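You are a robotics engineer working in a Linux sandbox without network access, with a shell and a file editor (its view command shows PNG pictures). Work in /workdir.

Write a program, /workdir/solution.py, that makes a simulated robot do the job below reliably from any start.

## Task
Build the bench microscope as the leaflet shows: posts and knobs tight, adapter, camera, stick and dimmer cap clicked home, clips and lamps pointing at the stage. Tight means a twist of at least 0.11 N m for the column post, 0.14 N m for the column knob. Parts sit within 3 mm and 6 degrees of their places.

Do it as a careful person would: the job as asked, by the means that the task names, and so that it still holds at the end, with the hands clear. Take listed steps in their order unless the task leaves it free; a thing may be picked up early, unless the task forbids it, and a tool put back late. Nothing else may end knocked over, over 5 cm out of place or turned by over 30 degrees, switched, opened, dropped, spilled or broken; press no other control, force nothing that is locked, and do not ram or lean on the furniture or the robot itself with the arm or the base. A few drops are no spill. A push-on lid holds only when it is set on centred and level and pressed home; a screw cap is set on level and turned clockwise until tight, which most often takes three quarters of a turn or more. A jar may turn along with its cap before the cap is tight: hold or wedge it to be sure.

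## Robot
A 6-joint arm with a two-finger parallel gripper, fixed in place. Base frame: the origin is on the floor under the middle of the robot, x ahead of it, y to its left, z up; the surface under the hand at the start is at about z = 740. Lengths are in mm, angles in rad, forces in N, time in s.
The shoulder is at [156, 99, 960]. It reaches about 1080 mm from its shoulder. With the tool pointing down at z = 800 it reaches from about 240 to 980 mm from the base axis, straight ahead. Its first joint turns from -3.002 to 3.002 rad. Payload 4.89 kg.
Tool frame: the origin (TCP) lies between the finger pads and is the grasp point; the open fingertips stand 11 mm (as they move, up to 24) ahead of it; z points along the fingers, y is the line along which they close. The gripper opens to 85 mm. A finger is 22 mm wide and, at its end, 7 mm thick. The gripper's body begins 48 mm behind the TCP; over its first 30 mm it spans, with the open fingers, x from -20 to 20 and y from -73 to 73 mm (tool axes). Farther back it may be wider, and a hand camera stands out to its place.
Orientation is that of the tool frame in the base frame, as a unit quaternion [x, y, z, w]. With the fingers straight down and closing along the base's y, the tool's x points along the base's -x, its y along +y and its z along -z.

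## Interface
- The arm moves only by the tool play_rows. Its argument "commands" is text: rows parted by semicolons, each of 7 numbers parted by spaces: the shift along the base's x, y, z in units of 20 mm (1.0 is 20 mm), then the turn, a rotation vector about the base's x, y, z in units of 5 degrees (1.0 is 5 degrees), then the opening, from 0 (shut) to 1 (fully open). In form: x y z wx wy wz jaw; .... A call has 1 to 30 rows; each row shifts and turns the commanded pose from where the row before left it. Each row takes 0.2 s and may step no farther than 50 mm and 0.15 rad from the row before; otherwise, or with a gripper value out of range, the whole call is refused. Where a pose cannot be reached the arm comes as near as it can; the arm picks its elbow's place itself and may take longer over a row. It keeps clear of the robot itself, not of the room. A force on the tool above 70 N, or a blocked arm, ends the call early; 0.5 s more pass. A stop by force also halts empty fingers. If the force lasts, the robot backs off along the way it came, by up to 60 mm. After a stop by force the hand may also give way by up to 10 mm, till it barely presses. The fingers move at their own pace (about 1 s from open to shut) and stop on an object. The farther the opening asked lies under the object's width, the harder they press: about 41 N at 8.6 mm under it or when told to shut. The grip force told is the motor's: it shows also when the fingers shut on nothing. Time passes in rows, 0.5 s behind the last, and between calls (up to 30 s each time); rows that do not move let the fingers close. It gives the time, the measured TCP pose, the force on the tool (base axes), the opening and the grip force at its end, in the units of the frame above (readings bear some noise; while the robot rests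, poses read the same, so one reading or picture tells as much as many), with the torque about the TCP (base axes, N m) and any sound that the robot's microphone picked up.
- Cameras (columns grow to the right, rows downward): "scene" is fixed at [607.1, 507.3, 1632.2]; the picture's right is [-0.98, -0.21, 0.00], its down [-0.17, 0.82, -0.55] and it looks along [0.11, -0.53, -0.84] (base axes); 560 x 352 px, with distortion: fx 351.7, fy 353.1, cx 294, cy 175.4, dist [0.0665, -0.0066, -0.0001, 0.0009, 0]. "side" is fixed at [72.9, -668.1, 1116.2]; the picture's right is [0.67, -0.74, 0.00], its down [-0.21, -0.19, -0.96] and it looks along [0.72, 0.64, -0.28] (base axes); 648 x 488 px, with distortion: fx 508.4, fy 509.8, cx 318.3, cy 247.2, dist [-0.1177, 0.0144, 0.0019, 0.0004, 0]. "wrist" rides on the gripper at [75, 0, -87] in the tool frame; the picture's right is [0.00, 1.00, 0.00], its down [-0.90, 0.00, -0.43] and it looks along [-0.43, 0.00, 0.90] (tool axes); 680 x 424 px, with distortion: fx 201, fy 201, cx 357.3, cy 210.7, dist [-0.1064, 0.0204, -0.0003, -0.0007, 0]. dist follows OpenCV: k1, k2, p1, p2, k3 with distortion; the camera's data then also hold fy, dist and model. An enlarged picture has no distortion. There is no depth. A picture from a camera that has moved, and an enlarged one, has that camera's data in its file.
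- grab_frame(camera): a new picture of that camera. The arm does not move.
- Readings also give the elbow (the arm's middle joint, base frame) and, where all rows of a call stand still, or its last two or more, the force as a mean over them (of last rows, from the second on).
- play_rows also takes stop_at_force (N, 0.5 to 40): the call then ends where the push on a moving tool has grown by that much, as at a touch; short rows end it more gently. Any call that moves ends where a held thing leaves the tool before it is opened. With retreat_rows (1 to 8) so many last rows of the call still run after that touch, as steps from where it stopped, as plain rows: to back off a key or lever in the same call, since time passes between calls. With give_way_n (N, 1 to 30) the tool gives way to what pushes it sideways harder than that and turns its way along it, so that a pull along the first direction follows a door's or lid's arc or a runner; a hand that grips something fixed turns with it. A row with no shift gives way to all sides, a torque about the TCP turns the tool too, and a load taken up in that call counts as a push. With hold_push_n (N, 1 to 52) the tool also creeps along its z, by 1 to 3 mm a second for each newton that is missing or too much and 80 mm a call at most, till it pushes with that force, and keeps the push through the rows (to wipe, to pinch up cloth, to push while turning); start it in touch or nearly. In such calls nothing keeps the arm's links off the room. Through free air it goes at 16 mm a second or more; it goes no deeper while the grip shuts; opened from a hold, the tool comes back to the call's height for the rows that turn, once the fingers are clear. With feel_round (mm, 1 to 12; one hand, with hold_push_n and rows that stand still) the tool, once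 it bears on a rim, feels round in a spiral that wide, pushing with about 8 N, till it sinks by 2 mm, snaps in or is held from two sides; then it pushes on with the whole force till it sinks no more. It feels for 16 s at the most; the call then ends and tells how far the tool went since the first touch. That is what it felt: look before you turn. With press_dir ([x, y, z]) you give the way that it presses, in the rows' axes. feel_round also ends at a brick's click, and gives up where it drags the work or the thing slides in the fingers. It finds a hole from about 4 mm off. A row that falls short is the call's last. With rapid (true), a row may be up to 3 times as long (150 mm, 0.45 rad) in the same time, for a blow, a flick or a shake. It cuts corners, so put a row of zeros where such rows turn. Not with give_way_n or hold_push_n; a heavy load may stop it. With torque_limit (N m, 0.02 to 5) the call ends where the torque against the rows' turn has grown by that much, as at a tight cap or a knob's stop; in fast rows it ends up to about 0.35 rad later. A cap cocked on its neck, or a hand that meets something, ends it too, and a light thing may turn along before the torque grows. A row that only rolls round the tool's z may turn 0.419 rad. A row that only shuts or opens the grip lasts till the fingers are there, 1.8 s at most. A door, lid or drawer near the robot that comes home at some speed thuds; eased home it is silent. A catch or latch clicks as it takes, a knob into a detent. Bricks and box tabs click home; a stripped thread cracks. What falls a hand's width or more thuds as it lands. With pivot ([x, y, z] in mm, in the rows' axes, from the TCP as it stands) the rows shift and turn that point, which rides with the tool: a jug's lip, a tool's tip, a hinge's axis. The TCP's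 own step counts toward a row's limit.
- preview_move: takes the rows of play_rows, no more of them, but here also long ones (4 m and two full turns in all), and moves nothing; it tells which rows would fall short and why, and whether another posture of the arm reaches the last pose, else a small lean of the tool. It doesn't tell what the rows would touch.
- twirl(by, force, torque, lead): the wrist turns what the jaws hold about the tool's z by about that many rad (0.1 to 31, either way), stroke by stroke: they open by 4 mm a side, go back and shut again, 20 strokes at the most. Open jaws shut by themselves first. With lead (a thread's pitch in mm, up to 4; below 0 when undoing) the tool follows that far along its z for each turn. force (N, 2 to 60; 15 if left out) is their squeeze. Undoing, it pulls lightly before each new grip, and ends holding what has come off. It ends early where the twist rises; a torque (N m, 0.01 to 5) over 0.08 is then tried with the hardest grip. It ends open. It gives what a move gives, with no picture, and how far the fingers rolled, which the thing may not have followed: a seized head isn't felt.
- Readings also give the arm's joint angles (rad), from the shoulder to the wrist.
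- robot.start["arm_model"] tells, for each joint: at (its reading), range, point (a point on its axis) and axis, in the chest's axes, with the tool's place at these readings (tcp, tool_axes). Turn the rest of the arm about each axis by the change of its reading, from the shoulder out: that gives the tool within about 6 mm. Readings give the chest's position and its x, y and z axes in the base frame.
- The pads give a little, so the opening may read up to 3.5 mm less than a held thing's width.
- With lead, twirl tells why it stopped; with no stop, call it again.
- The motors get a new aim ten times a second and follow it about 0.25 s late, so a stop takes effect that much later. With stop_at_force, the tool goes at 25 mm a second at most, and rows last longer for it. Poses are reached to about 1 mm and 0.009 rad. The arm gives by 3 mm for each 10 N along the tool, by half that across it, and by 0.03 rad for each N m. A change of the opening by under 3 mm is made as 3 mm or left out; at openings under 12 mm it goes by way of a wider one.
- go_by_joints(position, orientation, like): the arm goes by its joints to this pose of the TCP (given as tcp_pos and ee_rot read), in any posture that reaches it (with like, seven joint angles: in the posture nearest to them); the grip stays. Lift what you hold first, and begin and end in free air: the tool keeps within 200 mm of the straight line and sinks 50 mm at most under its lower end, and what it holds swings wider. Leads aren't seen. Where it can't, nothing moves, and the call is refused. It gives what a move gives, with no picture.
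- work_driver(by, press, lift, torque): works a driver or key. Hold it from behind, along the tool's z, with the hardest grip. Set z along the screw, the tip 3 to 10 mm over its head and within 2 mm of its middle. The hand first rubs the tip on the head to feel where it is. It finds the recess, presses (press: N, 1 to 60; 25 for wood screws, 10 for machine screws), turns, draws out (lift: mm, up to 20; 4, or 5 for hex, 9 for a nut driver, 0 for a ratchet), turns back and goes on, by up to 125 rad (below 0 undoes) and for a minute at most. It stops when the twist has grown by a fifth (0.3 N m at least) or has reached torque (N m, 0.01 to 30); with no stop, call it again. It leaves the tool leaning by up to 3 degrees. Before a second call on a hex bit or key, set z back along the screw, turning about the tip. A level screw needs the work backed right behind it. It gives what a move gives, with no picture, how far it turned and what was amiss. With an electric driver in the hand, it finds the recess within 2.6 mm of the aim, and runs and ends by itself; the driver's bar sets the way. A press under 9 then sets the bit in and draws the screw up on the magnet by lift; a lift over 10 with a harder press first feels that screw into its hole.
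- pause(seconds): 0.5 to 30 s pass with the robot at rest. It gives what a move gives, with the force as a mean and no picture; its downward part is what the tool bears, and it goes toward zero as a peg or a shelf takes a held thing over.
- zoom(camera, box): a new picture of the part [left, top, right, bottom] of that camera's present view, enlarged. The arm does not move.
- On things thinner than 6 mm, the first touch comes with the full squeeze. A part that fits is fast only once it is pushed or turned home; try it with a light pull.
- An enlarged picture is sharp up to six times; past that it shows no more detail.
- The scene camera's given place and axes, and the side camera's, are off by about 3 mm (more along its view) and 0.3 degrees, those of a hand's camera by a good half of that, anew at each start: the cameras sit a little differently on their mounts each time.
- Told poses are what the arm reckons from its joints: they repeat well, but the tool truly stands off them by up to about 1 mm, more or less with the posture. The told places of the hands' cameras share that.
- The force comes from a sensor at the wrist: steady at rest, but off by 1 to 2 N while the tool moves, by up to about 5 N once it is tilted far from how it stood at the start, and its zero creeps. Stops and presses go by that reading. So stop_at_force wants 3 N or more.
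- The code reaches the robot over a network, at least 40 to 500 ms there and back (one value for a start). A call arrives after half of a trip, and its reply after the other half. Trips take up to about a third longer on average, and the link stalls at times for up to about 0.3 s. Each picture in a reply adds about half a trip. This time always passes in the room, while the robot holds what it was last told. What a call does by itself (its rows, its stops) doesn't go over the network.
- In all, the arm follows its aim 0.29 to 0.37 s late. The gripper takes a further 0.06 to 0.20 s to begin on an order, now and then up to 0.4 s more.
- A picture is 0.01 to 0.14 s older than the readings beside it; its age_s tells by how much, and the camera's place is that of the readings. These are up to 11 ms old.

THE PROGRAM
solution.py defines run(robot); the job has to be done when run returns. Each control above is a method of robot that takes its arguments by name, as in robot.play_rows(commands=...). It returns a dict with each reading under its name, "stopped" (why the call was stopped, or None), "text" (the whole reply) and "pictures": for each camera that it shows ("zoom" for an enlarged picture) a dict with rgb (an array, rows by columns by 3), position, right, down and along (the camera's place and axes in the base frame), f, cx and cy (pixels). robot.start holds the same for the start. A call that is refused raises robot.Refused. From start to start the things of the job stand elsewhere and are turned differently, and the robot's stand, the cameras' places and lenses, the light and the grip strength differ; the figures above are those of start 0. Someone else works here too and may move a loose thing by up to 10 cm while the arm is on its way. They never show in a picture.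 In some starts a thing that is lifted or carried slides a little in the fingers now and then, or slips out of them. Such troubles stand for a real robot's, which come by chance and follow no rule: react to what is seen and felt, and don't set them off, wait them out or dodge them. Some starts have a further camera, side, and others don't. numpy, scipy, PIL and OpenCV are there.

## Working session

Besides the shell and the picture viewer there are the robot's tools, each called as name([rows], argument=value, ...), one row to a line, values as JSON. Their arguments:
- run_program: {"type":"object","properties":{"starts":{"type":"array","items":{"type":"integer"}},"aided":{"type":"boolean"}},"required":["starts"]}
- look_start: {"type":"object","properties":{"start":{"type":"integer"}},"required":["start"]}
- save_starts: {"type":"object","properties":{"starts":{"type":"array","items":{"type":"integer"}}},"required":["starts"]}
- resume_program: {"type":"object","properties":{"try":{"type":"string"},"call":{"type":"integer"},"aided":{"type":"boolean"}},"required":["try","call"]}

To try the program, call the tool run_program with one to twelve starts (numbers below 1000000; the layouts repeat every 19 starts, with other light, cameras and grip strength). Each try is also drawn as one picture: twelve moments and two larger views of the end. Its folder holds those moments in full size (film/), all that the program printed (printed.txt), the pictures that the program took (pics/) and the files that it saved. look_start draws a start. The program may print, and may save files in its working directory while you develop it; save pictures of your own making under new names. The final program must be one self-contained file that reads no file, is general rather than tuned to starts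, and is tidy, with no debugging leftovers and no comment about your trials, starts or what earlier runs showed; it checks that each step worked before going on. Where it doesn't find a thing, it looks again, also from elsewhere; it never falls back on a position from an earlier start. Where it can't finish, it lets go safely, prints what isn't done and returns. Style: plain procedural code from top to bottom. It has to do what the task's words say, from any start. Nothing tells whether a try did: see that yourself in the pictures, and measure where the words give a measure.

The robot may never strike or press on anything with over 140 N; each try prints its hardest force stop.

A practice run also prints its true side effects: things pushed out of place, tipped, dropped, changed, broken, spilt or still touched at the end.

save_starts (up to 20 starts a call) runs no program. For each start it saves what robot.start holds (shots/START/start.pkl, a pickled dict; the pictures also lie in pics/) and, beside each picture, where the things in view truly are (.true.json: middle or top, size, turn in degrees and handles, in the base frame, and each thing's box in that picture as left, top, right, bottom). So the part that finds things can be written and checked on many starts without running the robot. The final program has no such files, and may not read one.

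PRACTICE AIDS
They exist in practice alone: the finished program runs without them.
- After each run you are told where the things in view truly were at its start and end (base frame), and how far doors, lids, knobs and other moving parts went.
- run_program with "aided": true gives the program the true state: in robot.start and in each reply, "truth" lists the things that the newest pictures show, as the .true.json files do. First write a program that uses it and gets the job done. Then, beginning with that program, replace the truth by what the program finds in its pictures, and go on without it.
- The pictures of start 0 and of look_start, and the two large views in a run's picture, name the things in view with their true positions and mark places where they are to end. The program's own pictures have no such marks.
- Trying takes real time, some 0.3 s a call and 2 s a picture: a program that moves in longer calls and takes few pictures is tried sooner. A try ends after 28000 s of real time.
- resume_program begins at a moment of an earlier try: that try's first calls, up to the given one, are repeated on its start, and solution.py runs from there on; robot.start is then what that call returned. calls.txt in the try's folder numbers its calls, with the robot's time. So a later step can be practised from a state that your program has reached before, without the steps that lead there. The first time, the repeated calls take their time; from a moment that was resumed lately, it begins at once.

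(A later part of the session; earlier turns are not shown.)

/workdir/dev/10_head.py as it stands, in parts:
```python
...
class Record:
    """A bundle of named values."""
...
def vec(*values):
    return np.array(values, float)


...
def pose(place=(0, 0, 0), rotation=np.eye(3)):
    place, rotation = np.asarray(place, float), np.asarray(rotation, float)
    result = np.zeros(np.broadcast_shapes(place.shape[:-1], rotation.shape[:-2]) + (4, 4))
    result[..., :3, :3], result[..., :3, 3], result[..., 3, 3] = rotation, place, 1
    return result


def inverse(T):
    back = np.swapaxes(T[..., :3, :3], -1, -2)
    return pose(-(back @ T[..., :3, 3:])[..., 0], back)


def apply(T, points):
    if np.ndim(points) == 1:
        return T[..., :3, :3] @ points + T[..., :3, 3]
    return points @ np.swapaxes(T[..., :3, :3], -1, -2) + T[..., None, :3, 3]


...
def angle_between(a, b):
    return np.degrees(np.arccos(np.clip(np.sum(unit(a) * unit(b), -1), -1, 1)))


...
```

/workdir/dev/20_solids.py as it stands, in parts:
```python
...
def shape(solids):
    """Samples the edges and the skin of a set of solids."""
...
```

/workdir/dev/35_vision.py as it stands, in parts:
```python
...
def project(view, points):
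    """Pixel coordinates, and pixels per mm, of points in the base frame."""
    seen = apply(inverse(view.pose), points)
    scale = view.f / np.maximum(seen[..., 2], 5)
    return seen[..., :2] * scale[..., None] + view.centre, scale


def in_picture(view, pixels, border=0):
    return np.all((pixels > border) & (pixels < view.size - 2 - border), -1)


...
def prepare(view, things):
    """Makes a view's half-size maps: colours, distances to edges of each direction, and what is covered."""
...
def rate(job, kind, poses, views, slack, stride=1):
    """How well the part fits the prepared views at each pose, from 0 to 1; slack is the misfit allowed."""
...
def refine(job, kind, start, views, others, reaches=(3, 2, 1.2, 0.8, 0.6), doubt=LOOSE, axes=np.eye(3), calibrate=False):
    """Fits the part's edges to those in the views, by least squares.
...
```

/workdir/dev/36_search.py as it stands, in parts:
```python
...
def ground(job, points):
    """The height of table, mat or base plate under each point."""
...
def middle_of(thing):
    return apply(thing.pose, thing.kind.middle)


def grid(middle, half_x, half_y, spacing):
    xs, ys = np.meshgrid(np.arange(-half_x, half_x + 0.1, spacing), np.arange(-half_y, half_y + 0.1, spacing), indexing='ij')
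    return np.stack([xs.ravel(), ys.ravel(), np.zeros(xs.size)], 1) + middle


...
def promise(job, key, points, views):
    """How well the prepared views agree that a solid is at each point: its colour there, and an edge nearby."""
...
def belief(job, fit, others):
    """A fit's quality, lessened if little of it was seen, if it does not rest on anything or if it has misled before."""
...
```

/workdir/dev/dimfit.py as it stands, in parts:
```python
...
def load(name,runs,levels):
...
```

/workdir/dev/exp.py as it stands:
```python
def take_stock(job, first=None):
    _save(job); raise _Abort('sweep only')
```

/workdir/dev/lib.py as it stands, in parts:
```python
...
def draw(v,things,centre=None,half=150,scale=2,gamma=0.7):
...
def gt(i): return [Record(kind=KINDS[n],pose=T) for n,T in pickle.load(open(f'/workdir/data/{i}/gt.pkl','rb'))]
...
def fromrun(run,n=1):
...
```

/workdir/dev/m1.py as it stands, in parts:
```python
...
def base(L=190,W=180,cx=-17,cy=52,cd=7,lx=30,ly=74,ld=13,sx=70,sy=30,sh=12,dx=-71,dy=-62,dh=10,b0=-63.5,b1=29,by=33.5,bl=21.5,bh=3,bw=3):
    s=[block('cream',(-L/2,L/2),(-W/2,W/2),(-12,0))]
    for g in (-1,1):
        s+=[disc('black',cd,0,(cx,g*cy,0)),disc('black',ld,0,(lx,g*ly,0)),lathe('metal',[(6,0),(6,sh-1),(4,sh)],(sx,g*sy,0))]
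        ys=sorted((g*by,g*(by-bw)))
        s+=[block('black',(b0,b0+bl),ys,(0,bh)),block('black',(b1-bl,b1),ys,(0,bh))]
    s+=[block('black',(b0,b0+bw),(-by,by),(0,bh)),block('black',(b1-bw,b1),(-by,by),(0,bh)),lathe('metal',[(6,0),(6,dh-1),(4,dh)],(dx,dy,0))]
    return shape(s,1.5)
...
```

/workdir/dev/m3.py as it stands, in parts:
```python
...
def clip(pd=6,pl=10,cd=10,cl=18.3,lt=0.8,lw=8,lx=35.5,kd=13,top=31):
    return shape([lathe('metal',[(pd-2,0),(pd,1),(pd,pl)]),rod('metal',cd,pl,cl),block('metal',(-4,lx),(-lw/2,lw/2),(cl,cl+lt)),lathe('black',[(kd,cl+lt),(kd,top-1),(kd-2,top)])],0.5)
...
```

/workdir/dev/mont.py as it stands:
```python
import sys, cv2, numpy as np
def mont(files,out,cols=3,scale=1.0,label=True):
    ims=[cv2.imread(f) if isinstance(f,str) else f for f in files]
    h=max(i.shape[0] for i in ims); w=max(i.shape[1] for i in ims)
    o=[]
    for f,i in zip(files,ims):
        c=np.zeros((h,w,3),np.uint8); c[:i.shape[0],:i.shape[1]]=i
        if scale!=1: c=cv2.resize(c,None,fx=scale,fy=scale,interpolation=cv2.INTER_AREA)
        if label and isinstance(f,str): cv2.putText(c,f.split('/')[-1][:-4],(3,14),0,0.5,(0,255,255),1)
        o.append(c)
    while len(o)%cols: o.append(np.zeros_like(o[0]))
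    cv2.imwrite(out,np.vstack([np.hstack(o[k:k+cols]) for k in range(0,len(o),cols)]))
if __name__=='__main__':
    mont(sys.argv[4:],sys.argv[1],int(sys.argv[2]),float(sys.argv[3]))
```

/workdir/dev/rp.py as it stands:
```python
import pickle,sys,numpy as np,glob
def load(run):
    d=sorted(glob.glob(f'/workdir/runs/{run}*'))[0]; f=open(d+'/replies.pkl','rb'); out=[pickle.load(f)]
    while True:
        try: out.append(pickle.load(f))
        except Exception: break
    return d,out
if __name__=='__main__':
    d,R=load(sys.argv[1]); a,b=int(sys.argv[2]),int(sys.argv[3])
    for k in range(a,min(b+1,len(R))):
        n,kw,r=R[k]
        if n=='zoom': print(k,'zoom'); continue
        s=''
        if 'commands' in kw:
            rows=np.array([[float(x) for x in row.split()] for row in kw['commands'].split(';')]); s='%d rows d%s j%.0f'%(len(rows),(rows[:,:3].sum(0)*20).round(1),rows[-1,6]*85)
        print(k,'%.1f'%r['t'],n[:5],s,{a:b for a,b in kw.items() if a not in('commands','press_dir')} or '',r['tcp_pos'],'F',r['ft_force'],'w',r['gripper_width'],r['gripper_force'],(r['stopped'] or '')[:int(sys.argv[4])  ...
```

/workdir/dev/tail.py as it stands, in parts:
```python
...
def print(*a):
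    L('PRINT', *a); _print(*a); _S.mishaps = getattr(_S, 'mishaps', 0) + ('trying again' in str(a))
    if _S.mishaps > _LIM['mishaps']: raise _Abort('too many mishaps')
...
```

```bash
cd /workdir/dev; cat 70_work.py; cat t3.py t4.py
```

```text
# ---------------------------------------------------------------- the leaflet

def leaflet(kinds):
    """The steps in order. Each part goes at a place on another, which it first meets at the height of the mouth."""
    steps = []

    def add(name, on, at, mouth, yaw=0, twist=0, clicks=False, swivels=False, sag=0):
        steps.append(Record(kind=kinds[name], on=kinds[on], at=at, mouth=mouth, yaw=yaw, twist=twist, clicks=clicks,
                            swivels=swivels, sag=sag, part=None, fast=False, done=False))

    add('dimmer cap', 'base', SHAFT, 10, clicks=True)
    add('stage plate', 'base', STAGE, 2)
    for at in CLIP_HOLES:
        add('stage clip', 'base', at - 10 * Z, 10, heading(STAGE - at), swivels=True)
    for at in STUDS:
        add('column post', 'base', at, 12, twist=0.16)
    for at in STUDS:
        add('spacer tube', 'base', at, 93)
    for at in LAMP_HOLES:
        add('side lamp', 'base', at - 11 * Z, 11, heading(STAGE - at), swivels=True)
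    add('lens arm', 'base', sum(STUDS) / 2 + 74 * Z, 19, sag=4)
    for at in STUDS:
        add('column knob', 'base', at + 94 * Z, 11, twist=0.2)
    add('ring light', 'lens arm', ARM_RING, 20)
    add('zoom lens', 'ring light', -14.4 * Z, 46)
    add('adapter', 'zoom lens', 77 * Z, 10, clicks=True)
    add('camera', 'adapter', 15 * Z, 7, clicks=True)
    add('monitor', 'lens arm', ARM_SLOT, 14)
    add('stick', 'camera', 36 * Z, 6.5, clicks=True)
    return steps


def support_of(job, step):
    return next(thing for thing in job.things if thing.kind is step.on)


def goal_of(job, step):
    support = support_of(job, step)
    bearing = heading((support if support.kind.period else job.base).pose[:3, 0])
    return pose(apply(support.pose, step.at), turn(Z, bearing + step.yaw))


def misfit(job, step, place):
    """How far a pose is from the step's goal: sideways and upward in mm, in tilt and in turn in degrees."""
    off = inverse(goal_of(job, step)) @ place
    if step.kind.reversible and off[2, 2] < 0:
        off = off @ pose(2 * step.kind.middle, turn(X, 180))
    yaw = wrapped(heading(off[:3, 0]), step.kind.period) if step.kind.period else 0
    return np.linalg.norm(off[:2, 3]), off[2, 3], angle_between(off[:3, 2], Z), yaw


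def engaged(job, step, place):
    """Whether a part at this pose has entered its place."""
    aside, up, tilt, yaw = misfit(job, step, place)
    return aside < 3 and -3 < up < max(step.mouth - 2, 1.5) and tilt < 9 + step.sag and (step.swivels or abs(yaw) < 9)


def at_home(job, step, place, slack):
    """Whether a part at this pose is in its place, within a share of what is allowed."""
    if step.twist or step.clicks:
        return step.fast and engaged(job, step, place)
    aside, up, tilt, yaw = misfit(job, step, place)
    return math.hypot(aside, up) < 3 * slack and max(tilt - step.sag, abs(yaw)) < 6 * slack


# ---------------------------------------------------------------- handling parts

def pick(job, thing, plan):
    """Takes hold of a part, after a last look that it is still there."""
    hover(job, plan.place @ plan.grasp)
    view = picture_of(job, middle_of(thing), 1.2 * thing.kind.radius)
    seen = refine(job, thing.kind, plan.place, [view], others_than(job, thing), (2, 1.5, 1, 0.7), vec(0.8, 0.8, 0.2, 0.5, 0.5, 1))
    if seen.shown > 0.3 and seen.quality < 0.5 * thing.belief:
        raise Mishap(f'the {thing.kind.name} is no longer where it was')
    tool = seen.pose @ plan.grasp
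    job.failures.append(tool)
    set_jaw(job, plan.opening)
    if not come_down(job, tool, 8) or lower(job, tool, (0, 2)) > 2:
        job.stale = True
        raise Mishap(f'something is in the way of the fingers at the {thing.kind.name}')
    error = apply(inverse(job.tool), tool[:3, 3]) * (1, 0, 1)
    set_jaw(job, 0)
    if not -4 < job.width - plan.hold.grip.width < 2:
        set_jaw(job, plan.opening)
        raise Mishap(f'the fingers did not close on the {thing.kind.name}')
    job.failures.pop()
    job.things.remove(thing)
    job.held, thing.grip, thing.width = thing, shifted(inverse(plan.grasp), error), plan.hold.grip.width
    thing.downs, thing.slid = [-job.tool[2, :3]], False


def check_grip(job):
    """Looks how the part sits in the fingers, as it may have slid or swung; tells whether it has."""
    thing, axes = job.held, job.tool[:3, :3]
    kind, place = thing.kind, job.tool @ thing.grip
    view = picture_of(job, apply(place, kind.middle), kind.radius + 12)
    fit = refine(job, kind, place, [view], [], (1.5, 1.2, 0.8, 0.6), vec(0.4, 0.2, 0.4, 0.3, 1, 0.3), axes)
    slides = np.vstack([np.outer(np.arange(0, 40, 1.5), unit(down * (1, 0, 1))) for down in thing.downs + [-axes[2]]])
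    swings = pose(12 * Z, turn(Y, np.arange(-30, 31, 2.5))) @ pose(-12 * Z)
    trials = (job.tool @ swings[:, None] @ pose(slides) @ thing.grip).reshape(-1, 4, 4)
    prepare(view, [])
    trials = distinct(kind, trials[np.argsort(-rate(job, kind, trials, [view], 1.2))[:60]], 2.5, 4)
    slipped = max((refine(job, kind, trial, [view], [], (2, 1.2, 0.8, 0.6), vec(1, 0.3, 1.5, 0.4, 3, 0.4), axes) for trial in trials),
                  key=lambda other: other.quality * min(other.shown / 0.3, 1))
    has_slipped = slipped.quality > 1.15 * fit.quality + 0.04
    thing.grip, thing.slid = inverse(job.tool) @ (slipped if has_slipped else fit).pose, thing.slid or has_slipped
    return thing.slid


def choose_place(job, plan, targets, costs):
    """After a slip: points the plan at a target that the part can reach as it now sits; tells whether there is one."""
    thing, layers = job.held, room(job)
    totals = costs + awkwardness(job, targets @ inverse(thing.grip))
    for t in np.argsort(totals)[:min(np.isfinite(totals).sum(), 60)]:
        leaving = fit_hand(job, layers, thing.kind, targets[t], inverse(thing.grip), job.width + 1)
        if leaving:
            plan.target, plan.release = targets[t], leaving[1]
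            return True
    return False


def carry(job, plan, targets, costs, height):
    """Lifts the held part and brings it to a height over its target, watching how it sits."""
    for _ in range(4):
        go(job, line(job.aim, shifted(job.aim, 16 * Z), 4))
        rise(job)
        if check_grip(job):
            if not choose_place(job, plan, np.vstack([plan.target[None], targets]), np.r_[-1, costs]):
                raise Mishap(f'the {job.held.kind.name} has slid too far in the fingers')
            job.held.slid = False
        hover(job, plan.target @ inverse(job.held.grip))
        free = come_down(job, plan.target @ inverse(job.held.grip), height)
        if not check_grip(job) and free:
            return
    job.failures.append(job.tool)
    job.stale = True
    raise Mishap(f'the {job.held.kind.name} cannot be brought to its place')


def sighted(job, step, target):
    """The target, corrected by a look at what the part goes on, taken as the arm now stands."""
    support, held = support_of(job, step), Record(kind=job.held.kind, pose=job.tool @ job.held.grip)
    view = picture_of(job, apply(support.pose, step.at) + min(step.mouth, 20) * Z, 70 if support is job.base else 35)
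    seen = refine(job, support.kind, support.pose, [view], others_than(job, support) + [held], (2, 1.5, 1, 0.7),
                  vec(0.8, 0.8, 0.15, 0.05, 0.05, 0.1))
    return seen.pose @ inverse(support.pose) @ target if seen.edges > 0.3 else target


def push(job, tool, force, **options):
    """Presses down with a force and eases off again; returns how far the hand then is over a pose."""
    free = job.force[2]
    play(job, [job.aim] * 4, hold_push_n=force, press_dir=[0, 0, -1], **options)
    left = job.tool[2, 3] - tool[2, 3]
    if job.force[2] > free + 4:
        play(job, [shifted(job.aim, 0.3 * (job.force[2] - free) * Z)])
        job.aim = job.tool
    return left


def sink(job, step, tool):
    """Lets the held part down into its place, with a push where it stops short; tells whether it has entered."""
    enough = 4.5 if step.twist else -3 if step.clicks else 1.2
    entered = max(step.mouth - 2.5, 1.2)
    job.clicked = False
    left = lower(job, tool, (max(step.mouth - 5, 4), 1.2), (4, 3), (-1, 1))
    if left > enough:
        left = push(job, tool, 9)
    if left > entered and step.on.name in ('base', 'lens arm'):
        left = push(job, tool, 9, feel_round=3)
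    for force in (20, 28) if step.clicks else (18,):
        if enough < left < entered and not job.clicked:
            left = push(job, tool, force)
    step.fast = step.clicks and job.clicked
    return step.fast or -4 < left < entered and np.linalg.norm(job.tool[:2, 3] - tool[:2, 3]) < 3.8


def screw_home(job, step):
    """Turns the held part until it is tight; tells whether it is."""
    for _ in range(3):
        reply = job.robot.twirl(by=30, torque=step.twist, lead=1)
        note(job, reply)
        job.aim, job.jaw = job.tool, job.width
        if reply['stopped']:
            return 'torque asked for' in reply['text']
    return False


def press_home(job, step, thing):
    """Presses on a push-fit part that is in its place with the shut fingertips, until it clicks."""
    top = vec(*middle_of(thing)[:2], apply(thing.pose, thing.kind.corners)[:, 2].max())
    tools = pose(top + fingertip(0) * Z, turn(Z, np.arange(-90, 91, 30)) @ DOWN)
    tool = tools[np.argmin(awkwardness(job, tools) + crowding(job, room(job, thing), apply(tools, hand_points(0))))]
    hover(job, tool, 0)
    set_jaw(job, 0)
    if not come_down(job, tool, 5) or abs(lower(job, tool, (-4, 1.2))) > 3:
        raise Mishap(f'the fingertips do not find the top of the {thing.kind.name}')
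    job.clicked = False
    for force in (32, 42, 52):
        if not job.clicked:
            push(job, tool, force)
    step.fast = job.clicked or job.tool[2, 3] - tool[2, 3] + misfit(job, step, thing.pose)[1] < 1
    rise(job)


def release(job, place, opening):
    """Opens the fingers, notes where the part was left and draws back."""
    thing, job.held = job.held, None
    thing.pose = place
    job.things.append(thing)
    if job.jaw < opening:
        set_jaw(job, opening)
    go(job, line(job.aim, shifted(job.aim, 12 * Z), 6))
    rise(job)


def finish(job, step, plan):
    """Lets go of a part that has entered its place; one that screws on is first made tight, if it is held from above."""
    place, grip = job.tool @ job.held.grip, job.held.grip
    if step.twist and angle_between(grip[:3, 2], -Z) < 3 and np.linalg.norm(grip[:2, 3]) < 1.5:
        step.fast = screw_home(job, step)
    release(job, pose(plan.target[:3, 3], place[:3, :3]), plan.release)


def install(job, step, plan):
    """Sets the held part, which hovers over its place, into it; where it does not enter, tries a little aside."""
    for aside in [0 * X, 0 * X, *turn(Z, [0, 180, 60, 240, 120, 300]) @ (1.5 * X)]:
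        tool = shifted(sighted(job, step, plan.target), aside) @ inverse(job.held.grip)
        steer(job, tool, step.mouth + 10, step.mouth + 3)
        if sink(job, step, tool):
            return finish(job, step, plan)
        carry(job, plan, *goal_poses(step, goal_of(job, step)), step.mouth + 18)
    job.failures.append(tool)
    raise Mishap(f'the {step.kind.name} does not go in')


def set_down(job, plan):
    lower(job, plan.target @ inverse(job.held.grip), (6, 4.5), (-4, 1.2))
    release(job, job.tool @ job.held.grip, plan.release)


def move(job, step, thing):
    """Takes a loose part into its place or, if no one grasp does that well, to where it is better to take."""
    targets, costs = goal_poses(step, goal_of(job, step))
    plan = direct = plan_move(job, thing, thing.pose, targets, costs, step)
    if direct is None or direct.cost > FAIR_GRASP + 2:
        detour = plan_detour(job, step, thing)
        if direct is None or detour and max(detour.cost, detour.onward) < direct.cost - 2:
            plan, (targets, costs) = detour, waiting_poses(job, thing)
    if plan is None:
        job.failures.append(thing.pose)
        raise Mishap(f'there is no room to take the {thing.kind.name}')
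    pick(job, thing, plan)
    carry(job, plan, targets, costs, step.mouth * (plan is direct) + 18)
    install(job, step, plan) if plan is direct else set_down(job, plan)


def adjust(job, step, thing):
    """Takes a part that has entered its place from above, turns it right and brings it home."""
    place, goal = levelled(thing.kind, thing.pose), goal_of(job, step)
    yaw = misfit(job, step, place)[3] * step.swivels
    target = pose((*place[:2, 3], goal[2, 3]), turn(Z, -yaw) @ place[:3, :3])
    plan = plan_move(job, thing, place, target[None], np.zeros(1), step, upright_only=True)
    if plan is None:
        raise Mishap(f'there is no room to take the {thing.kind.name} from above')
    pick(job, thing, plan)
    if abs(yaw) > 2:
        if abs(joints_for(job.arm, job.aim)[0][5] + math.radians(yaw)) > job.arm.ranges[5, 1]:
            yaw -= math.copysign(360, yaw)
        pivot = pose(apply(job.aim, thing.grip[:3, 3]))
        turns = pose(0.5 * Z, turn(Z, np.linspace(0, -yaw, math.ceil(abs(yaw) / 6) + 1)))
        go(job, pivot @ turns @ inverse(pivot) @ job.aim)
    sink(job, step, target @ inverse(thing.grip))
    finish(job, step, plan)


def let_go(job):
    """After a mishap: sets down what is still held and gets clear."""
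    try:
        if job.held:
            rise(job)
            check_grip(job)
            plan = Record(release=min(job.width + 10, 85))
            if not choose_place(job, plan, *waiting_poses(job, job.held)):
                place = job.tool @ job.held.grip
                lowest = apply(place, job.held.kind.corners)[:, 2].min()
                plan.target = shifted(place, free_spots(job, room(job), 1)[0] - (*apply(place, job.held.kind.weight)[:2], lowest))
            hover(job, plan.target @ inverse(job.held.grip))
            come_down(job, plan.target @ inverse(job.held.grip), 18)
            set_down(job, plan)
    except Mishap:
        if job.held:
            job.held, job.stale = None, True
            lower(job, shifted(job.aim, -300 * Z), (0, 3))
            set_jaw(job, min(job.width + 10, 85))
    play(job, line(job.aim, raised(job, job.aim, job.aim[2, 3] + max(lift_needed(job, job.aim, round(job.jaw)), 5)), 10))


def complete(job, step):
    """Works at a step until the part is seen to be home; tells whether it is."""
    last = [other.part for other in job.steps if other.done][-1:]
    job.step, job.failures, thing, slack, pressed = step, [], None, 0.65, False
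    for attempt in range(8):
        try:
            if attempt == 0 and support_of(job, step) not in [job.base, *last]:
                inspect(job, support_of(job, step), 2)
            thing = locate(job, step, thing)
            if thing is None:
                return False
            if at_home(job, step, thing.pose, slack):
                step.part, step.done = thing, True
                return True
            if not engaged(job, step, thing.pose) or step.mouth < 5 or pressed:
                move(job, step, thing)
                pressed = False
            elif step.clicks:
                press_home(job, step, thing)
                pressed = True
            else:
                slack = 0.9
                adjust(job, step, thing)
        except Mishap as trouble:
            print(f'{step.kind.name}: {trouble}; trying again')
            let_go(job)
    return False


def begin(robot):
    start, kinds = robot.start, catalogue()
    job = Record(robot=robot, arm=read_arm(start), lens=start['pictures']['wrist'], kinds=kinds, steps=leaflet(kinds), step=None,
                 random=np.random.default_rng(0), mount_error=np.eye(4), table=TABLE_GUESS, slabs=[], things=[], views=[],
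                 mirages=[], failures=[], held=None, jaw=85, clicked=False, stale=False, room=None,
                 map_middle=vec(650, 0), floor=np.full((2 * MAP_HALF).astype(int), TABLE_GUESS + 130, np.float32))
    note(job, start)
    job.aim, job.mount = job.tool, inverse(job.tool) @ camera_pose(job.lens)
    return job


def run(robot):
    job = begin(robot)
    try:
        learn_bench(job)
        take_stock(job)
        for step in job.steps:
            if not complete(job, step) and step.kind.name not in ('stage clip', 'side lamp', 'dimmer cap', 'monitor'):
                break
    except (Mishap, robot.Refused) as trouble:
        print(f'Stopped: {trouble}')
    let_go(job)
    missing = [step.kind.name for step in job.steps if not step.done]
    print('Not done: ' + ', '.join(missing) if missing else 'The microscope is built.')
from lib import *
for i in map(int,sys.argv[1:]):
    job=layout(i); t0=time.time(); take_stock(job); line=[]
    for g in gt(i)[1:]:
        if 'rack' in g.kind.name: continue
        c=[t for t in job.things if t.kind is g.kind]
        if not c: line.append(g.kind.name+' none'); continue
        t=min(c,key=lambda t:np.linalg.norm(middle_of(t)-middle_of(g))); d=np.linalg.norm(middle_of(t)-middle_of(g)); a=angle_between(t.pose[:3,2],g.pose[:3,2])
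        if g.kind.reversible: a=min(a,180-a)
        if d>5 or a>20: line.append('%s %.0f %.0f b%.2f @%s'%(g.kind.name,d,a,t.belief,(middle_of(g)-job.base.pose[:3,3]).round()))
    print(i,'%.0fs'%(time.time()-t0),'min %.2f'%min(t.belief for t in job.things[1:]),len(job.things),'; '.join(line),flush=True)
    pickle.dump(([(t.kind.name,t.pose) for t in job.things],job.floor),open(f'/workdir/data/{i}/found.pkl','wb'))
from lib import *
def rel(job,T): return '(%.0f %.0f %.0f t%.0f y%.0f)' % (*(T[:3,3]-job.base.pose[:3,3]), angle_between(T[:3, 2], Z), heading(T[:3, 0]))
def desc(job,r): return r and 'c%.1f w%d l%d o%d/%d t%.0f/%.0f g%s'%(r.cost, r.hold.grip.width, r.hold.lean, r.opening, r.release, angle_between((r.place @ r.grasp)[:3, 2], -Z), angle_between((r.target @ r.grasp)[:3, 2], -Z), r.grasp[:3, 3].round(0))
V='-v' in sys.argv
for i in map(int,[a for a in sys.argv[1:] if a[0]!='-']):
    job=layout(i); job.views=None; job.things=[job.base]+gt(i)[1:]; job.floor=ground(job,map_points(job,1)).astype(np.float32); job.steps=leaflet(KINDS); job.width=85
    t00=time.time(); out=[]
    for step in job.steps:
        used=[s.part for s in job.steps if s.done]; c=[t for t in job.things if t.kind is step.kind and t not in used]
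        if not c: out.append('no '+step.kind.name); continue
        thing=c[0]; t0=time.time(); s=step.kind.name+' '+rel(job,thing.pose); odd=False
        for k in range(4):
            try: goal=goal_of(job,step)
            except StopIteration: break
            plan=plan_move(job,thing,*goal_poses(step,goal),step)
            if plan:
                s+=' | '+desc(job,plan); thing.pose=plan.target; odd|=plan.cost>12
                if abs(misfit(job,step,plan.target)[3])>3 or (plan.hold.lean and (step.twist or step.clicks)):
                    p2=plan_move(job,thing,goal[None],np.zeros(1),step,True); s+=' | adjust '+str(desc(job,p2)); odd|=p2 is None
                break
            odd=True; plan=plan_move(job,thing,*waiting_poses(job,thing)); s+=' | park '+str(desc(job,plan))
            if not plan: break
            thing.pose=plan.target; s+=rel(job,plan.target)
        thing.pose=goal; step.part=thing; step.done=True
        if V or odd: out.append(s+' %.1fs'%(time.time()-t0))
    print('L%d %.0fs'%(i,time.time()-t00),*out,sep='\n   ',flush=True)
```

```bash
cd /workdir/dev; export OMP_NUM_THREADS=1 OPENBLAS_NUM_THREADS=1; for i in 0 2 3 5 6 7 8 9 10; do echo "S$i: $(grep -E 'cal|base' ../runs/017_start$i/log.txt | cut -c1-120 | tr '\n' '|')"; done
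cat > t5.py <<'E'
from lib import *
RUNS={0:'017_start0',1:'013_start1',2:'017_start2',3:'017_start3',4:'013_start4',5:'017_start5',6:'017_start6',7:'017_start7',8:'017_start8',9:'017_start9',10:'017_start10'}
for _i in range(11,19):
    for _d in sorted(glob.glob('/workdir/runs/018_start%d'%_i)): RUNS[_i]=_d.split('/')[-1]
def compare(job,i):
    line=[]; old=pickle.load(open('/workdir/dev/cal.pkl','rb'))[i][0]; D=job.base.pose@inverse(old)
    for g in gt(i)[1:]:
        g.pose=D@g.pose
        c=[t for t in job.things if t.kind is g.kind]
        if not c: line.append(g.kind.name+' none'); continue
        t=min(c,key=lambda t:np.linalg.norm(middle_of(t)-middle_of(g))); d=np.linalg.norm(middle_of(t)-middle_of(g)); a=angle_between(t.pose[:3,2],g.pose[:3,2])
        if g.kind.reversible: a=min(a,180-a)
        if d>5 or a>20: line.append('%s %.0f %.0f b%.2f @%s'%(g.kind.name,d,a,t.belief,(middle_of(g)-job.base.pose[:3,3]).round()))
    return line
if __name__=='__main__':
  for i in map(int,sys.argv[1:]):
    job=fromrun(RUNS[i]); t0=time.time(); take_stock(job); line=compare(job,i)
    print(i,'%.0fs'%(time.time()-t0),'min %.2f'%min(t.belief for t in job.things[1:] if t.kind.name!='stand'),len(job.things),'; '.join(line),flush=True)
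    pickle.dump(([(t.kind.name,t.pose,getattr(t,'belief',1)) for t in job.things],job.floor.astype(np.float16),[t.pose for t in job.slabs]),open(f'/workdir/data/{i}/found2.pkl','wb'))
E
(python t5.py 0 1 2 3 4 5 > /tmp/o1 2>&1 &  python t5.py 6 7 8 9 10 > /tmp/o2 2>&1; wait); cat /tmp/o1 /tmp/o2
```

```text
S0:    3 c2 p1 base [717.6 -73.9 751. ] 0.72|  22 c10 p5 cal ['0.89', '0.72', '0.89', '0.72'] [719.1 -72.4 751.5] [ 1.1 -0.4  0.4]|  94 c60 p30 cal ['0.84', '0.22', '0.42', '0.21'] [719.5 -72.4 766.2] [ 0.8  0.6 -2.3]|
S2:    3 c2 p1 base [716.7  25.5 753.2] 0.73|  20 c10 p5 cal ['0.90', '0.70', '0.89', '0.70'] [718.9  28.3 752. ] [ 2.2 -0.8  2.1]|  82 c60 p30 cal ['0.83', '0.21', '0.44', '0.21'] [719.2  28.3 764.9] [ 2.4 -0.2  1.1]|
S3:    3 c2 p1 base [619.5  29.4 747.9] 0.56|  20 c10 p5 cal ['0.88', '0.38', '0.88', '0.37'] [620.1  28.5 752. ] [ 0.1  2.1 -4.3]|  87 c60 p30 cal ['0.43', '0.20', '0.82', '0.19'] [620.5  28.5 766.6] [ 0.5  3.  -6.9]|
S5:    3 c2 p1 base [667.2  27.8 754.2] 0.72|  20 c10 p5 cal ['0.94', '0.68', '0.94', '0.68'] [670.7  27.5 753.8] [0.7 1.3 0.4]|  87 c60 p30 cal ['0.42', '0.19', '0.80', '0.19'] [670.6  27.5 766. ] [0.8 1.7 0.1]|
S6:    2 c2 p1 base [767.2 -71.6 768.9] 0.56|  19 c10 p5 cal ['0.88', '0.27', '0.46', '0.19'] [769.1 -72.1 766.3] [ 0.2 -1.   4.2]|  82 c60 p30 cal ['0.85', '0.26', '0.44', '0.22'] [769.  -72.2 766.3] [ 0.3 -1.1  4.1]|
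S7:    4 c2 p1 base [620.   27.2 750.7] 0.74|  22 c10 p5 cal ['0.88', '0.52', '0.88', '0.44'] [619.9  27.8 752. ] [ 0.2  0.4 -1.1]|  96 c60 p30 cal ['0.85', '0.22', '0.44', '0.22'] [620.3  27.7 766.6] [ 0.2  1.5 -3.8]|
S8:    3 c2 p1 base [667.1 -75.6 769. ] 0.65|  21 c10 p5 cal ['0.87', '0.24', '0.45', '0.26'] [668.4 -72.3 766. ] [ 1.3 -1.7  2.7]|  97 c60 p30 cal ['0.84', '0.22', '0.44', '0.16'] [668.4 -72.3 766.1] [ 1.  -1.9  2.6]|
S9:    4 c2 p1 base [617.6 -24.4 769. ] 0.59|  21 c10 p5 cal ['0.88', '0.20', '0.46', '0.26'] [620.3 -23.  766.4] [0.4 1.  4.1]|  86 c60 p30 cal ['0.84', '0.22', '0.45', '0.17'] [620.3 -23.  766.4] [0.  1.4 4.1]|
S10:    3 c2 p1 base [722.  -72.4 752.6] 0.71|  20 c10 p5 cal ['0.95', '0.42', '0.95', '0.42'] [720.4 -73.4 753.8] [-1.8 -0.9 -2.3]|  85 c60 p30 cal ['0.45', '0.19', '0.85', '0.20'] [720.4 -73.5 766. ] [-2.4 -0.8 -2.5]|
0 24s min 0.52 24 clip rack none
1 22s min 0.38 25 clip rack 237 6 b0.78 @[141. 310.  -8.]; stage clip 16 25 b0.38 @[-133.  315.  -10.]
2 23s min 0.21 24 clip rack none; zoom lens 285 84 b0.23 @[ -28. -224.   23.]; column post 6 179 b0.28 @[135. 322.  35.]; stage clip 123 85 b0.74 @[-146.  283.  -16.]
3 20s min 0.39 23 side lamp none; side lamp none
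4 22s min 0.49 24 stage clip 87 118 b0.60 @[-137.  295.  -11.]
5 20s min 0.31 24 camera 8 84 b0.31 @[-154. -209.   -1.]; lamp rack 32 166 b0.47 @[-125.  267.   -3.]; clip rack 599 178 b0.51 @[-94. 285. -11.]; side lamp 66 14 b0.35 @[ 127. -250.   20.]; side lamp 6 14 b0.35 @[ 127. -310.   20.]
6 23s min 0.28 24 camera 11 168 b0.28 @[-161. -144.   -5.]; clip rack none
7 23s min 0.52 23 camera 7 70 b0.53 @[-147. -128.    0.]; lamp rack none; clip rack none
8 22s min 0.42 25 clip rack 570 2 b0.64 @[ 100. -251.   -9.]; stage clip 16 12 b0.42 @[-132.  312.   -9.]; stage clip 91 114 b0.42 @[-84. 252.  -4.]
9 21s min 0.48 25 clip rack 30 174 b0.72 @[-91. 314. -15.]
10 22s min 0.49 25 
```

```bash
cd /workdir/dev; export OMP_NUM_THREADS=1 OPENBLAS_NUM_THREADS=1
cat >> t5.py <<'E'
def loaded(i):
    job=fromrun(RUNS[i]); f=pickle.load(open(f'/workdir/data/{i}/found2.pkl','rb'))
    job.things=[job.base]+[Record(kind=KINDS[n],pose=T,belief=b) for n,T,b in f[0][1:]]; job.floor=f[1].astype(np.float32)
    old=pickle.load(open('/workdir/dev/cal.pkl','rb'))[i][0]; D=job.base.pose@inverse(old); job.gt=gt(i)[1:]
    for g in job.gt: g.pose=D@g.pose
    return job
def spot(job,p,r=45,n=4,half=130,things=None):
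    c=job.base.pose[:3,3]+p; vs=[v for v in job.views if in_picture(v,project(v,c)[0],10)]
    vs=sorted(vs,key=lambda v:np.linalg.norm(project(v,c)[0]-v.centre))[:n]
    things=[t for t in (things or job.things[1:]) if np.linalg.norm(middle_of(t)-c)<r+60]
    ims=[draw(v,things,c,half,half/r/project(v,c)[1]) for v in vs]
    if ims: cv2.putText(ims[0],str(sum(in_picture(v,project(v,c)[0],10) for v in job.views)),(5,20),0,0.6,(0,255,255),2)
    return np.hstack(ims+[np.zeros((2*half,2*half,3),np.uint8)]*(n-len(ims)))
E
cat > e.py <<'E'
from t5 import *
rows=[]
j=loaded(2); rows+=[spot(j,vec(-28,-224,23),70),spot(j,vec(135,322,35),70),spot(j,vec(-120,283,-16),60)]
j=loaded(3); g=[t for t in j.gt if t.kind.name=='side lamp']; rows+=[spot(j,middle_of(g[0])-j.base.pose[:3,3],80)]
cv2.imwrite('/tmp/a.png',np.vstack(rows))
E
python e.py
```

```text
(no output)
```

View /tmp/a.png

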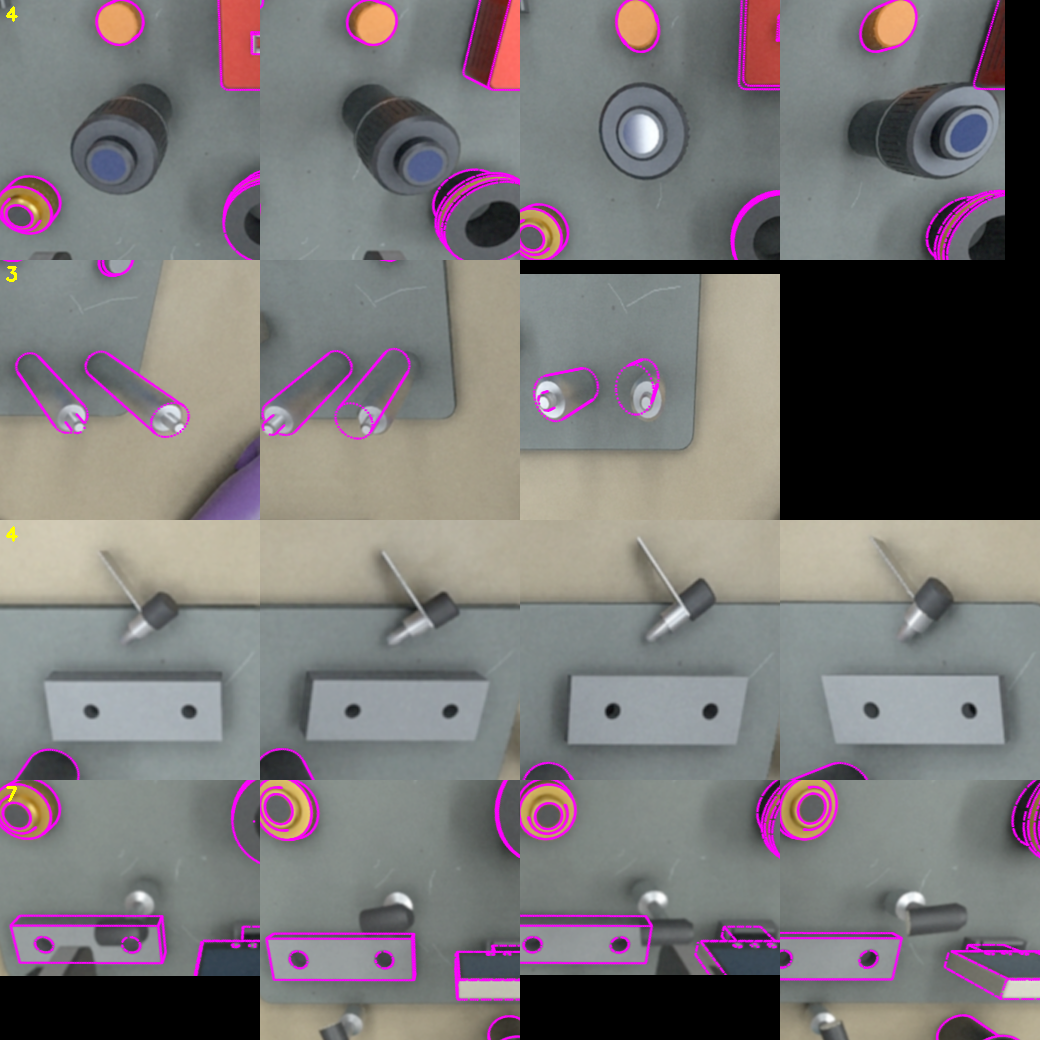

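```bash
cd /workdir/dev; export OMP_NUM_THREADS=1 OPENBLAS_NUM_THREADS=1
cat > e.py <<'E'
from t5 import *
for i in map(int,sys.argv[1:]):
    job=loaded(i); patch=(job.base.pose[:3, 3] + 30 * X, 240, 460)
    good=[t for t in job.things[1:] if any(g.kind is t.kind and np.linalg.norm(middle_of(g)-middle_of(t))<5 for g in job.gt)]
    for g in job.gt:
        if any(g.kind is t.kind and np.linalg.norm(middle_of(g)-middle_of(t))<5 for t in good): continue
        others=[job.base]+good
        for v in job.views: prepare(v,[o for o in others if o not in job.slabs or g.kind.key.stuff in ('cream','metal','grey')])
        f=refine(job,g.kind,g.pose,job.views,others); k=g.kind
        c=apply(f.pose,k.key.middle); p=promise(job,k.key,c+grid(0*X,2,2,2),job.views).max()
        keys=grid(*patch,np.clip(k.radius/12,2.5,6)); keys[:,2]=c[2]; pp=promise(job,k.key,keys,job.views)
        down=-f.pose[2,:3]; r=np.argmin(angle_between(k.rests,down)); 
        lev=ground(job,c[None])[0]+np.max((k.corners-k.key.middle)@k.rests[r])
        print(i,k.name,(c-job.base.pose[:3,3]).round(),'q%.2f e%.2f c%.2f s%.1f b%.2f'%(f.quality,f.edges,f.colour,f.shown,belief(job,f,others)),'moved %.1f'%np.linalg.norm(middle_of(f)-middle_of(g)),'promise %.2f rank %d'%(p,(pp>p).sum()),'rate %.2f'%rate(job,k,f.pose[None],job.views,3)[0],'rest %d off %.0f dz %.1f'%(r,angle_between(k.rests[r],down),c[2]-lev))
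E
(python e.py 0 1 2 3 4 > /tmp/o1 2>&1 &  python e.py 5 6 7 8 9 10 > /tmp/o2 2>&1; wait); cat /tmp/o1 /tmp/o2
```

```text
0 clip rack [-94. 285. -11.] q0.78 e0.79 c0.99 s6.5 b0.74 moved 0.6 promise 0.92 rank 2107 rate 0.88 rest 0 off 1 dz -0.3
1 clip rack [141. 310.  -6.] q0.19 e0.22 c0.80 s5.3 b0.18 moved 1.4 promise 0.86 rank 3731 rate 0.33 rest 0 off 10 dz 4.6
1 stage clip [-149.  317.  -18.] q0.62 e0.64 c0.97 s4.0 b0.59 moved 0.7 promise 0.87 rank 2312 rate 0.84 rest 8 off 20 dz -0.1
2 clip rack [-95. 285. -11.] q0.80 e0.82 c0.97 s6.5 b0.76 moved 0.3 promise 0.92 rank 1583 rate 0.88 rest 0 off 1 dz -0.2
2 zoom lens [ -28. -224.   43.] q0.73 e0.85 c0.81 s6.2 b0.70 moved 1.0 promise 0.66 rank 2214 rate 0.63 rest 0 off 0 dz 0.2
2 column post [135. 322.  29.] q0.66 e0.69 c0.95 s4.4 b0.63 moved 0.6 promise 0.92 rank 122 rate 0.72 rest 0 off 0 dz 0.1
2 stage clip [-141.  299.  -10.] q0.68 e0.71 c0.95 s4.0 b0.64 moved 0.6 promise 0.88 rank 2083 rate 0.84 rest 10 off 14 dz 2.6
3 side lamp [  92. -239.   43.] q0.60 e0.62 c0.96 s7.2 b0.58 moved 0.7 promise 0.90 rank 106 rate 0.75 rest 0 off 1 dz 0.8
3 side lamp [ 176. -278.   35.] q0.61 e0.63 c0.95 s4.7 b0.57 moved 0.6 promise 0.89 rank 176 rate 0.78 rest 0 off 2 dz 1.0
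4 stage clip [-149.  284.  -17.] q0.62 e0.64 c0.96 s4.0 b0.58 moved 1.0 promise 0.89 rank 1660 rate 0.84 rest 7 off 10 dz 0.7
5 camera [-153. -208.   -1.] q0.25 e0.29 c0.82 s5.9 b0.00 moved 0.2 promise 0.92 rank 0 rate 0.55 rest 2 off 4 dz 0.1
5 lamp rack [-125.  267.   -7.] q0.29 e0.32 c0.90 s6.0 b0.28 moved 3.8 promise 0.93 rank 500 rate 0.47 rest 0 off 4 dz 4.2
5 clip rack [-95. 285. -12.] q0.71 e0.72 c0.98 s6.6 b0.68 moved 0.8 promise 0.93 rank 887 rate 0.87 rest 0 off 1 dz -0.6
5 side lamp [ 127. -250.   45.] q0.58 e0.59 c0.97 s6.4 b0.48 moved 0.8 promise 0.89 rank 40 rate 0.74 rest 0 off 1 dz 2.7
5 side lamp [ 128. -310.   45.] q0.58 e0.61 c0.94 s5.2 b0.50 moved 0.3 promise 0.89 rank 42 rate 0.79 rest 0 off 2 dz 2.3
6 camera [-160. -143.   -6.] q0.23 e0.27 c0.80 s5.2 b0.00 moved 1.2 promise 0.81 rank 136 rate 0.56 rest 1 off 12 dz -4.9
6 clip rack [-95. 285. -11.] q0.81 e0.82 c0.98 s6.3 b0.77 moved 0.3 promise 0.92 rank 1009 rate 0.84 rest 0 off 1 dz -0.3
7 camera [-148. -128.   -1.] q0.28 e0.31 c0.87 s5.1 b0.00 moved 1.5 promise 0.91 rank 57 rate 0.55 rest 1 off 5 dz 0.0
7 lamp rack [ 130. -280.  -11.] q0.82 e0.84 c0.96 s5.8 b0.78 moved 0.5 promise 0.93 rank 1168 rate 0.71 rest 0 off 0 dz -0.2
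7 clip rack [-94. 285. -11.] q0.68 e0.71 c0.94 s6.6 b0.64 moved 0.4 promise 0.92 rank 2915 rate 0.76 rest 0 off 1 dz -0.4
8 clip rack [ 100. -252.  -12.] q0.23 e0.25 c0.90 s5.8 b0.19 moved 3.2 promise 0.86 rank 4263 rate 0.26 rest 0 off 2 dz -1.3
8 stage clip [-146.  312.  -19.] q0.51 e0.54 c0.93 s4.1 b0.47 moved 0.3 promise 0.89 rank 406 rate 0.76 rest 8 off 28 dz -0.6
8 stage clip [-92. 242.   7.] q0.80 e0.83 c0.95 s7.6 b0.77 moved 0.2 promise 0.94 rank 2 rate 0.87 rest 0 off 10 dz 0.3
9 clip rack [-91. 315. -15.] q0.20 e0.22 c0.86 s5.3 b0.00 moved 0.3 promise 0.92 rank 1179 rate 0.35 rest 0 off 9 dz -4.0
```

```bash
cd /workdir/dev; export OMP_NUM_THREADS=1 OPENBLAS_NUM_THREADS=1
cat > e.py <<'E'
from t5 import *
job=loaded(2); patch=(job.base.pose[:3, 3] + 30 * X, 240, 460); k=KINDS['stage clip']
for v in job.views: prepare(v,job.things[1:])
keys=grid(*patch,2.5); keys[:,2]=ground(job,keys)+7; pp=promise(job,k.key,keys,job.views).reshape(193,-1)
a=cv2.applyColorMap((pp*255).astype(np.uint8),cv2.COLORMAP_TURBO)[::-1,::-1]; a=cv2.resize(a,None,fx=2.8,fy=2.8,interpolation=0)
rows=[]
for i in (5,6,7):
    j=loaded(i); g=[t for t in j.gt if t.kind.name=='camera'][0]; rows+=[spot(j,middle_of(g)-j.base.pose[:3,3],60)]
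rows=np.vstack(rows); a=cv2.resize(a,(rows.shape[1],int(a.shape[0]*rows.shape[1]/a.shape[1])))
cv2.imwrite('/tmp/a.png',np.vstack([a,rows]))
E
python e.py
```

```text
(no output)
```

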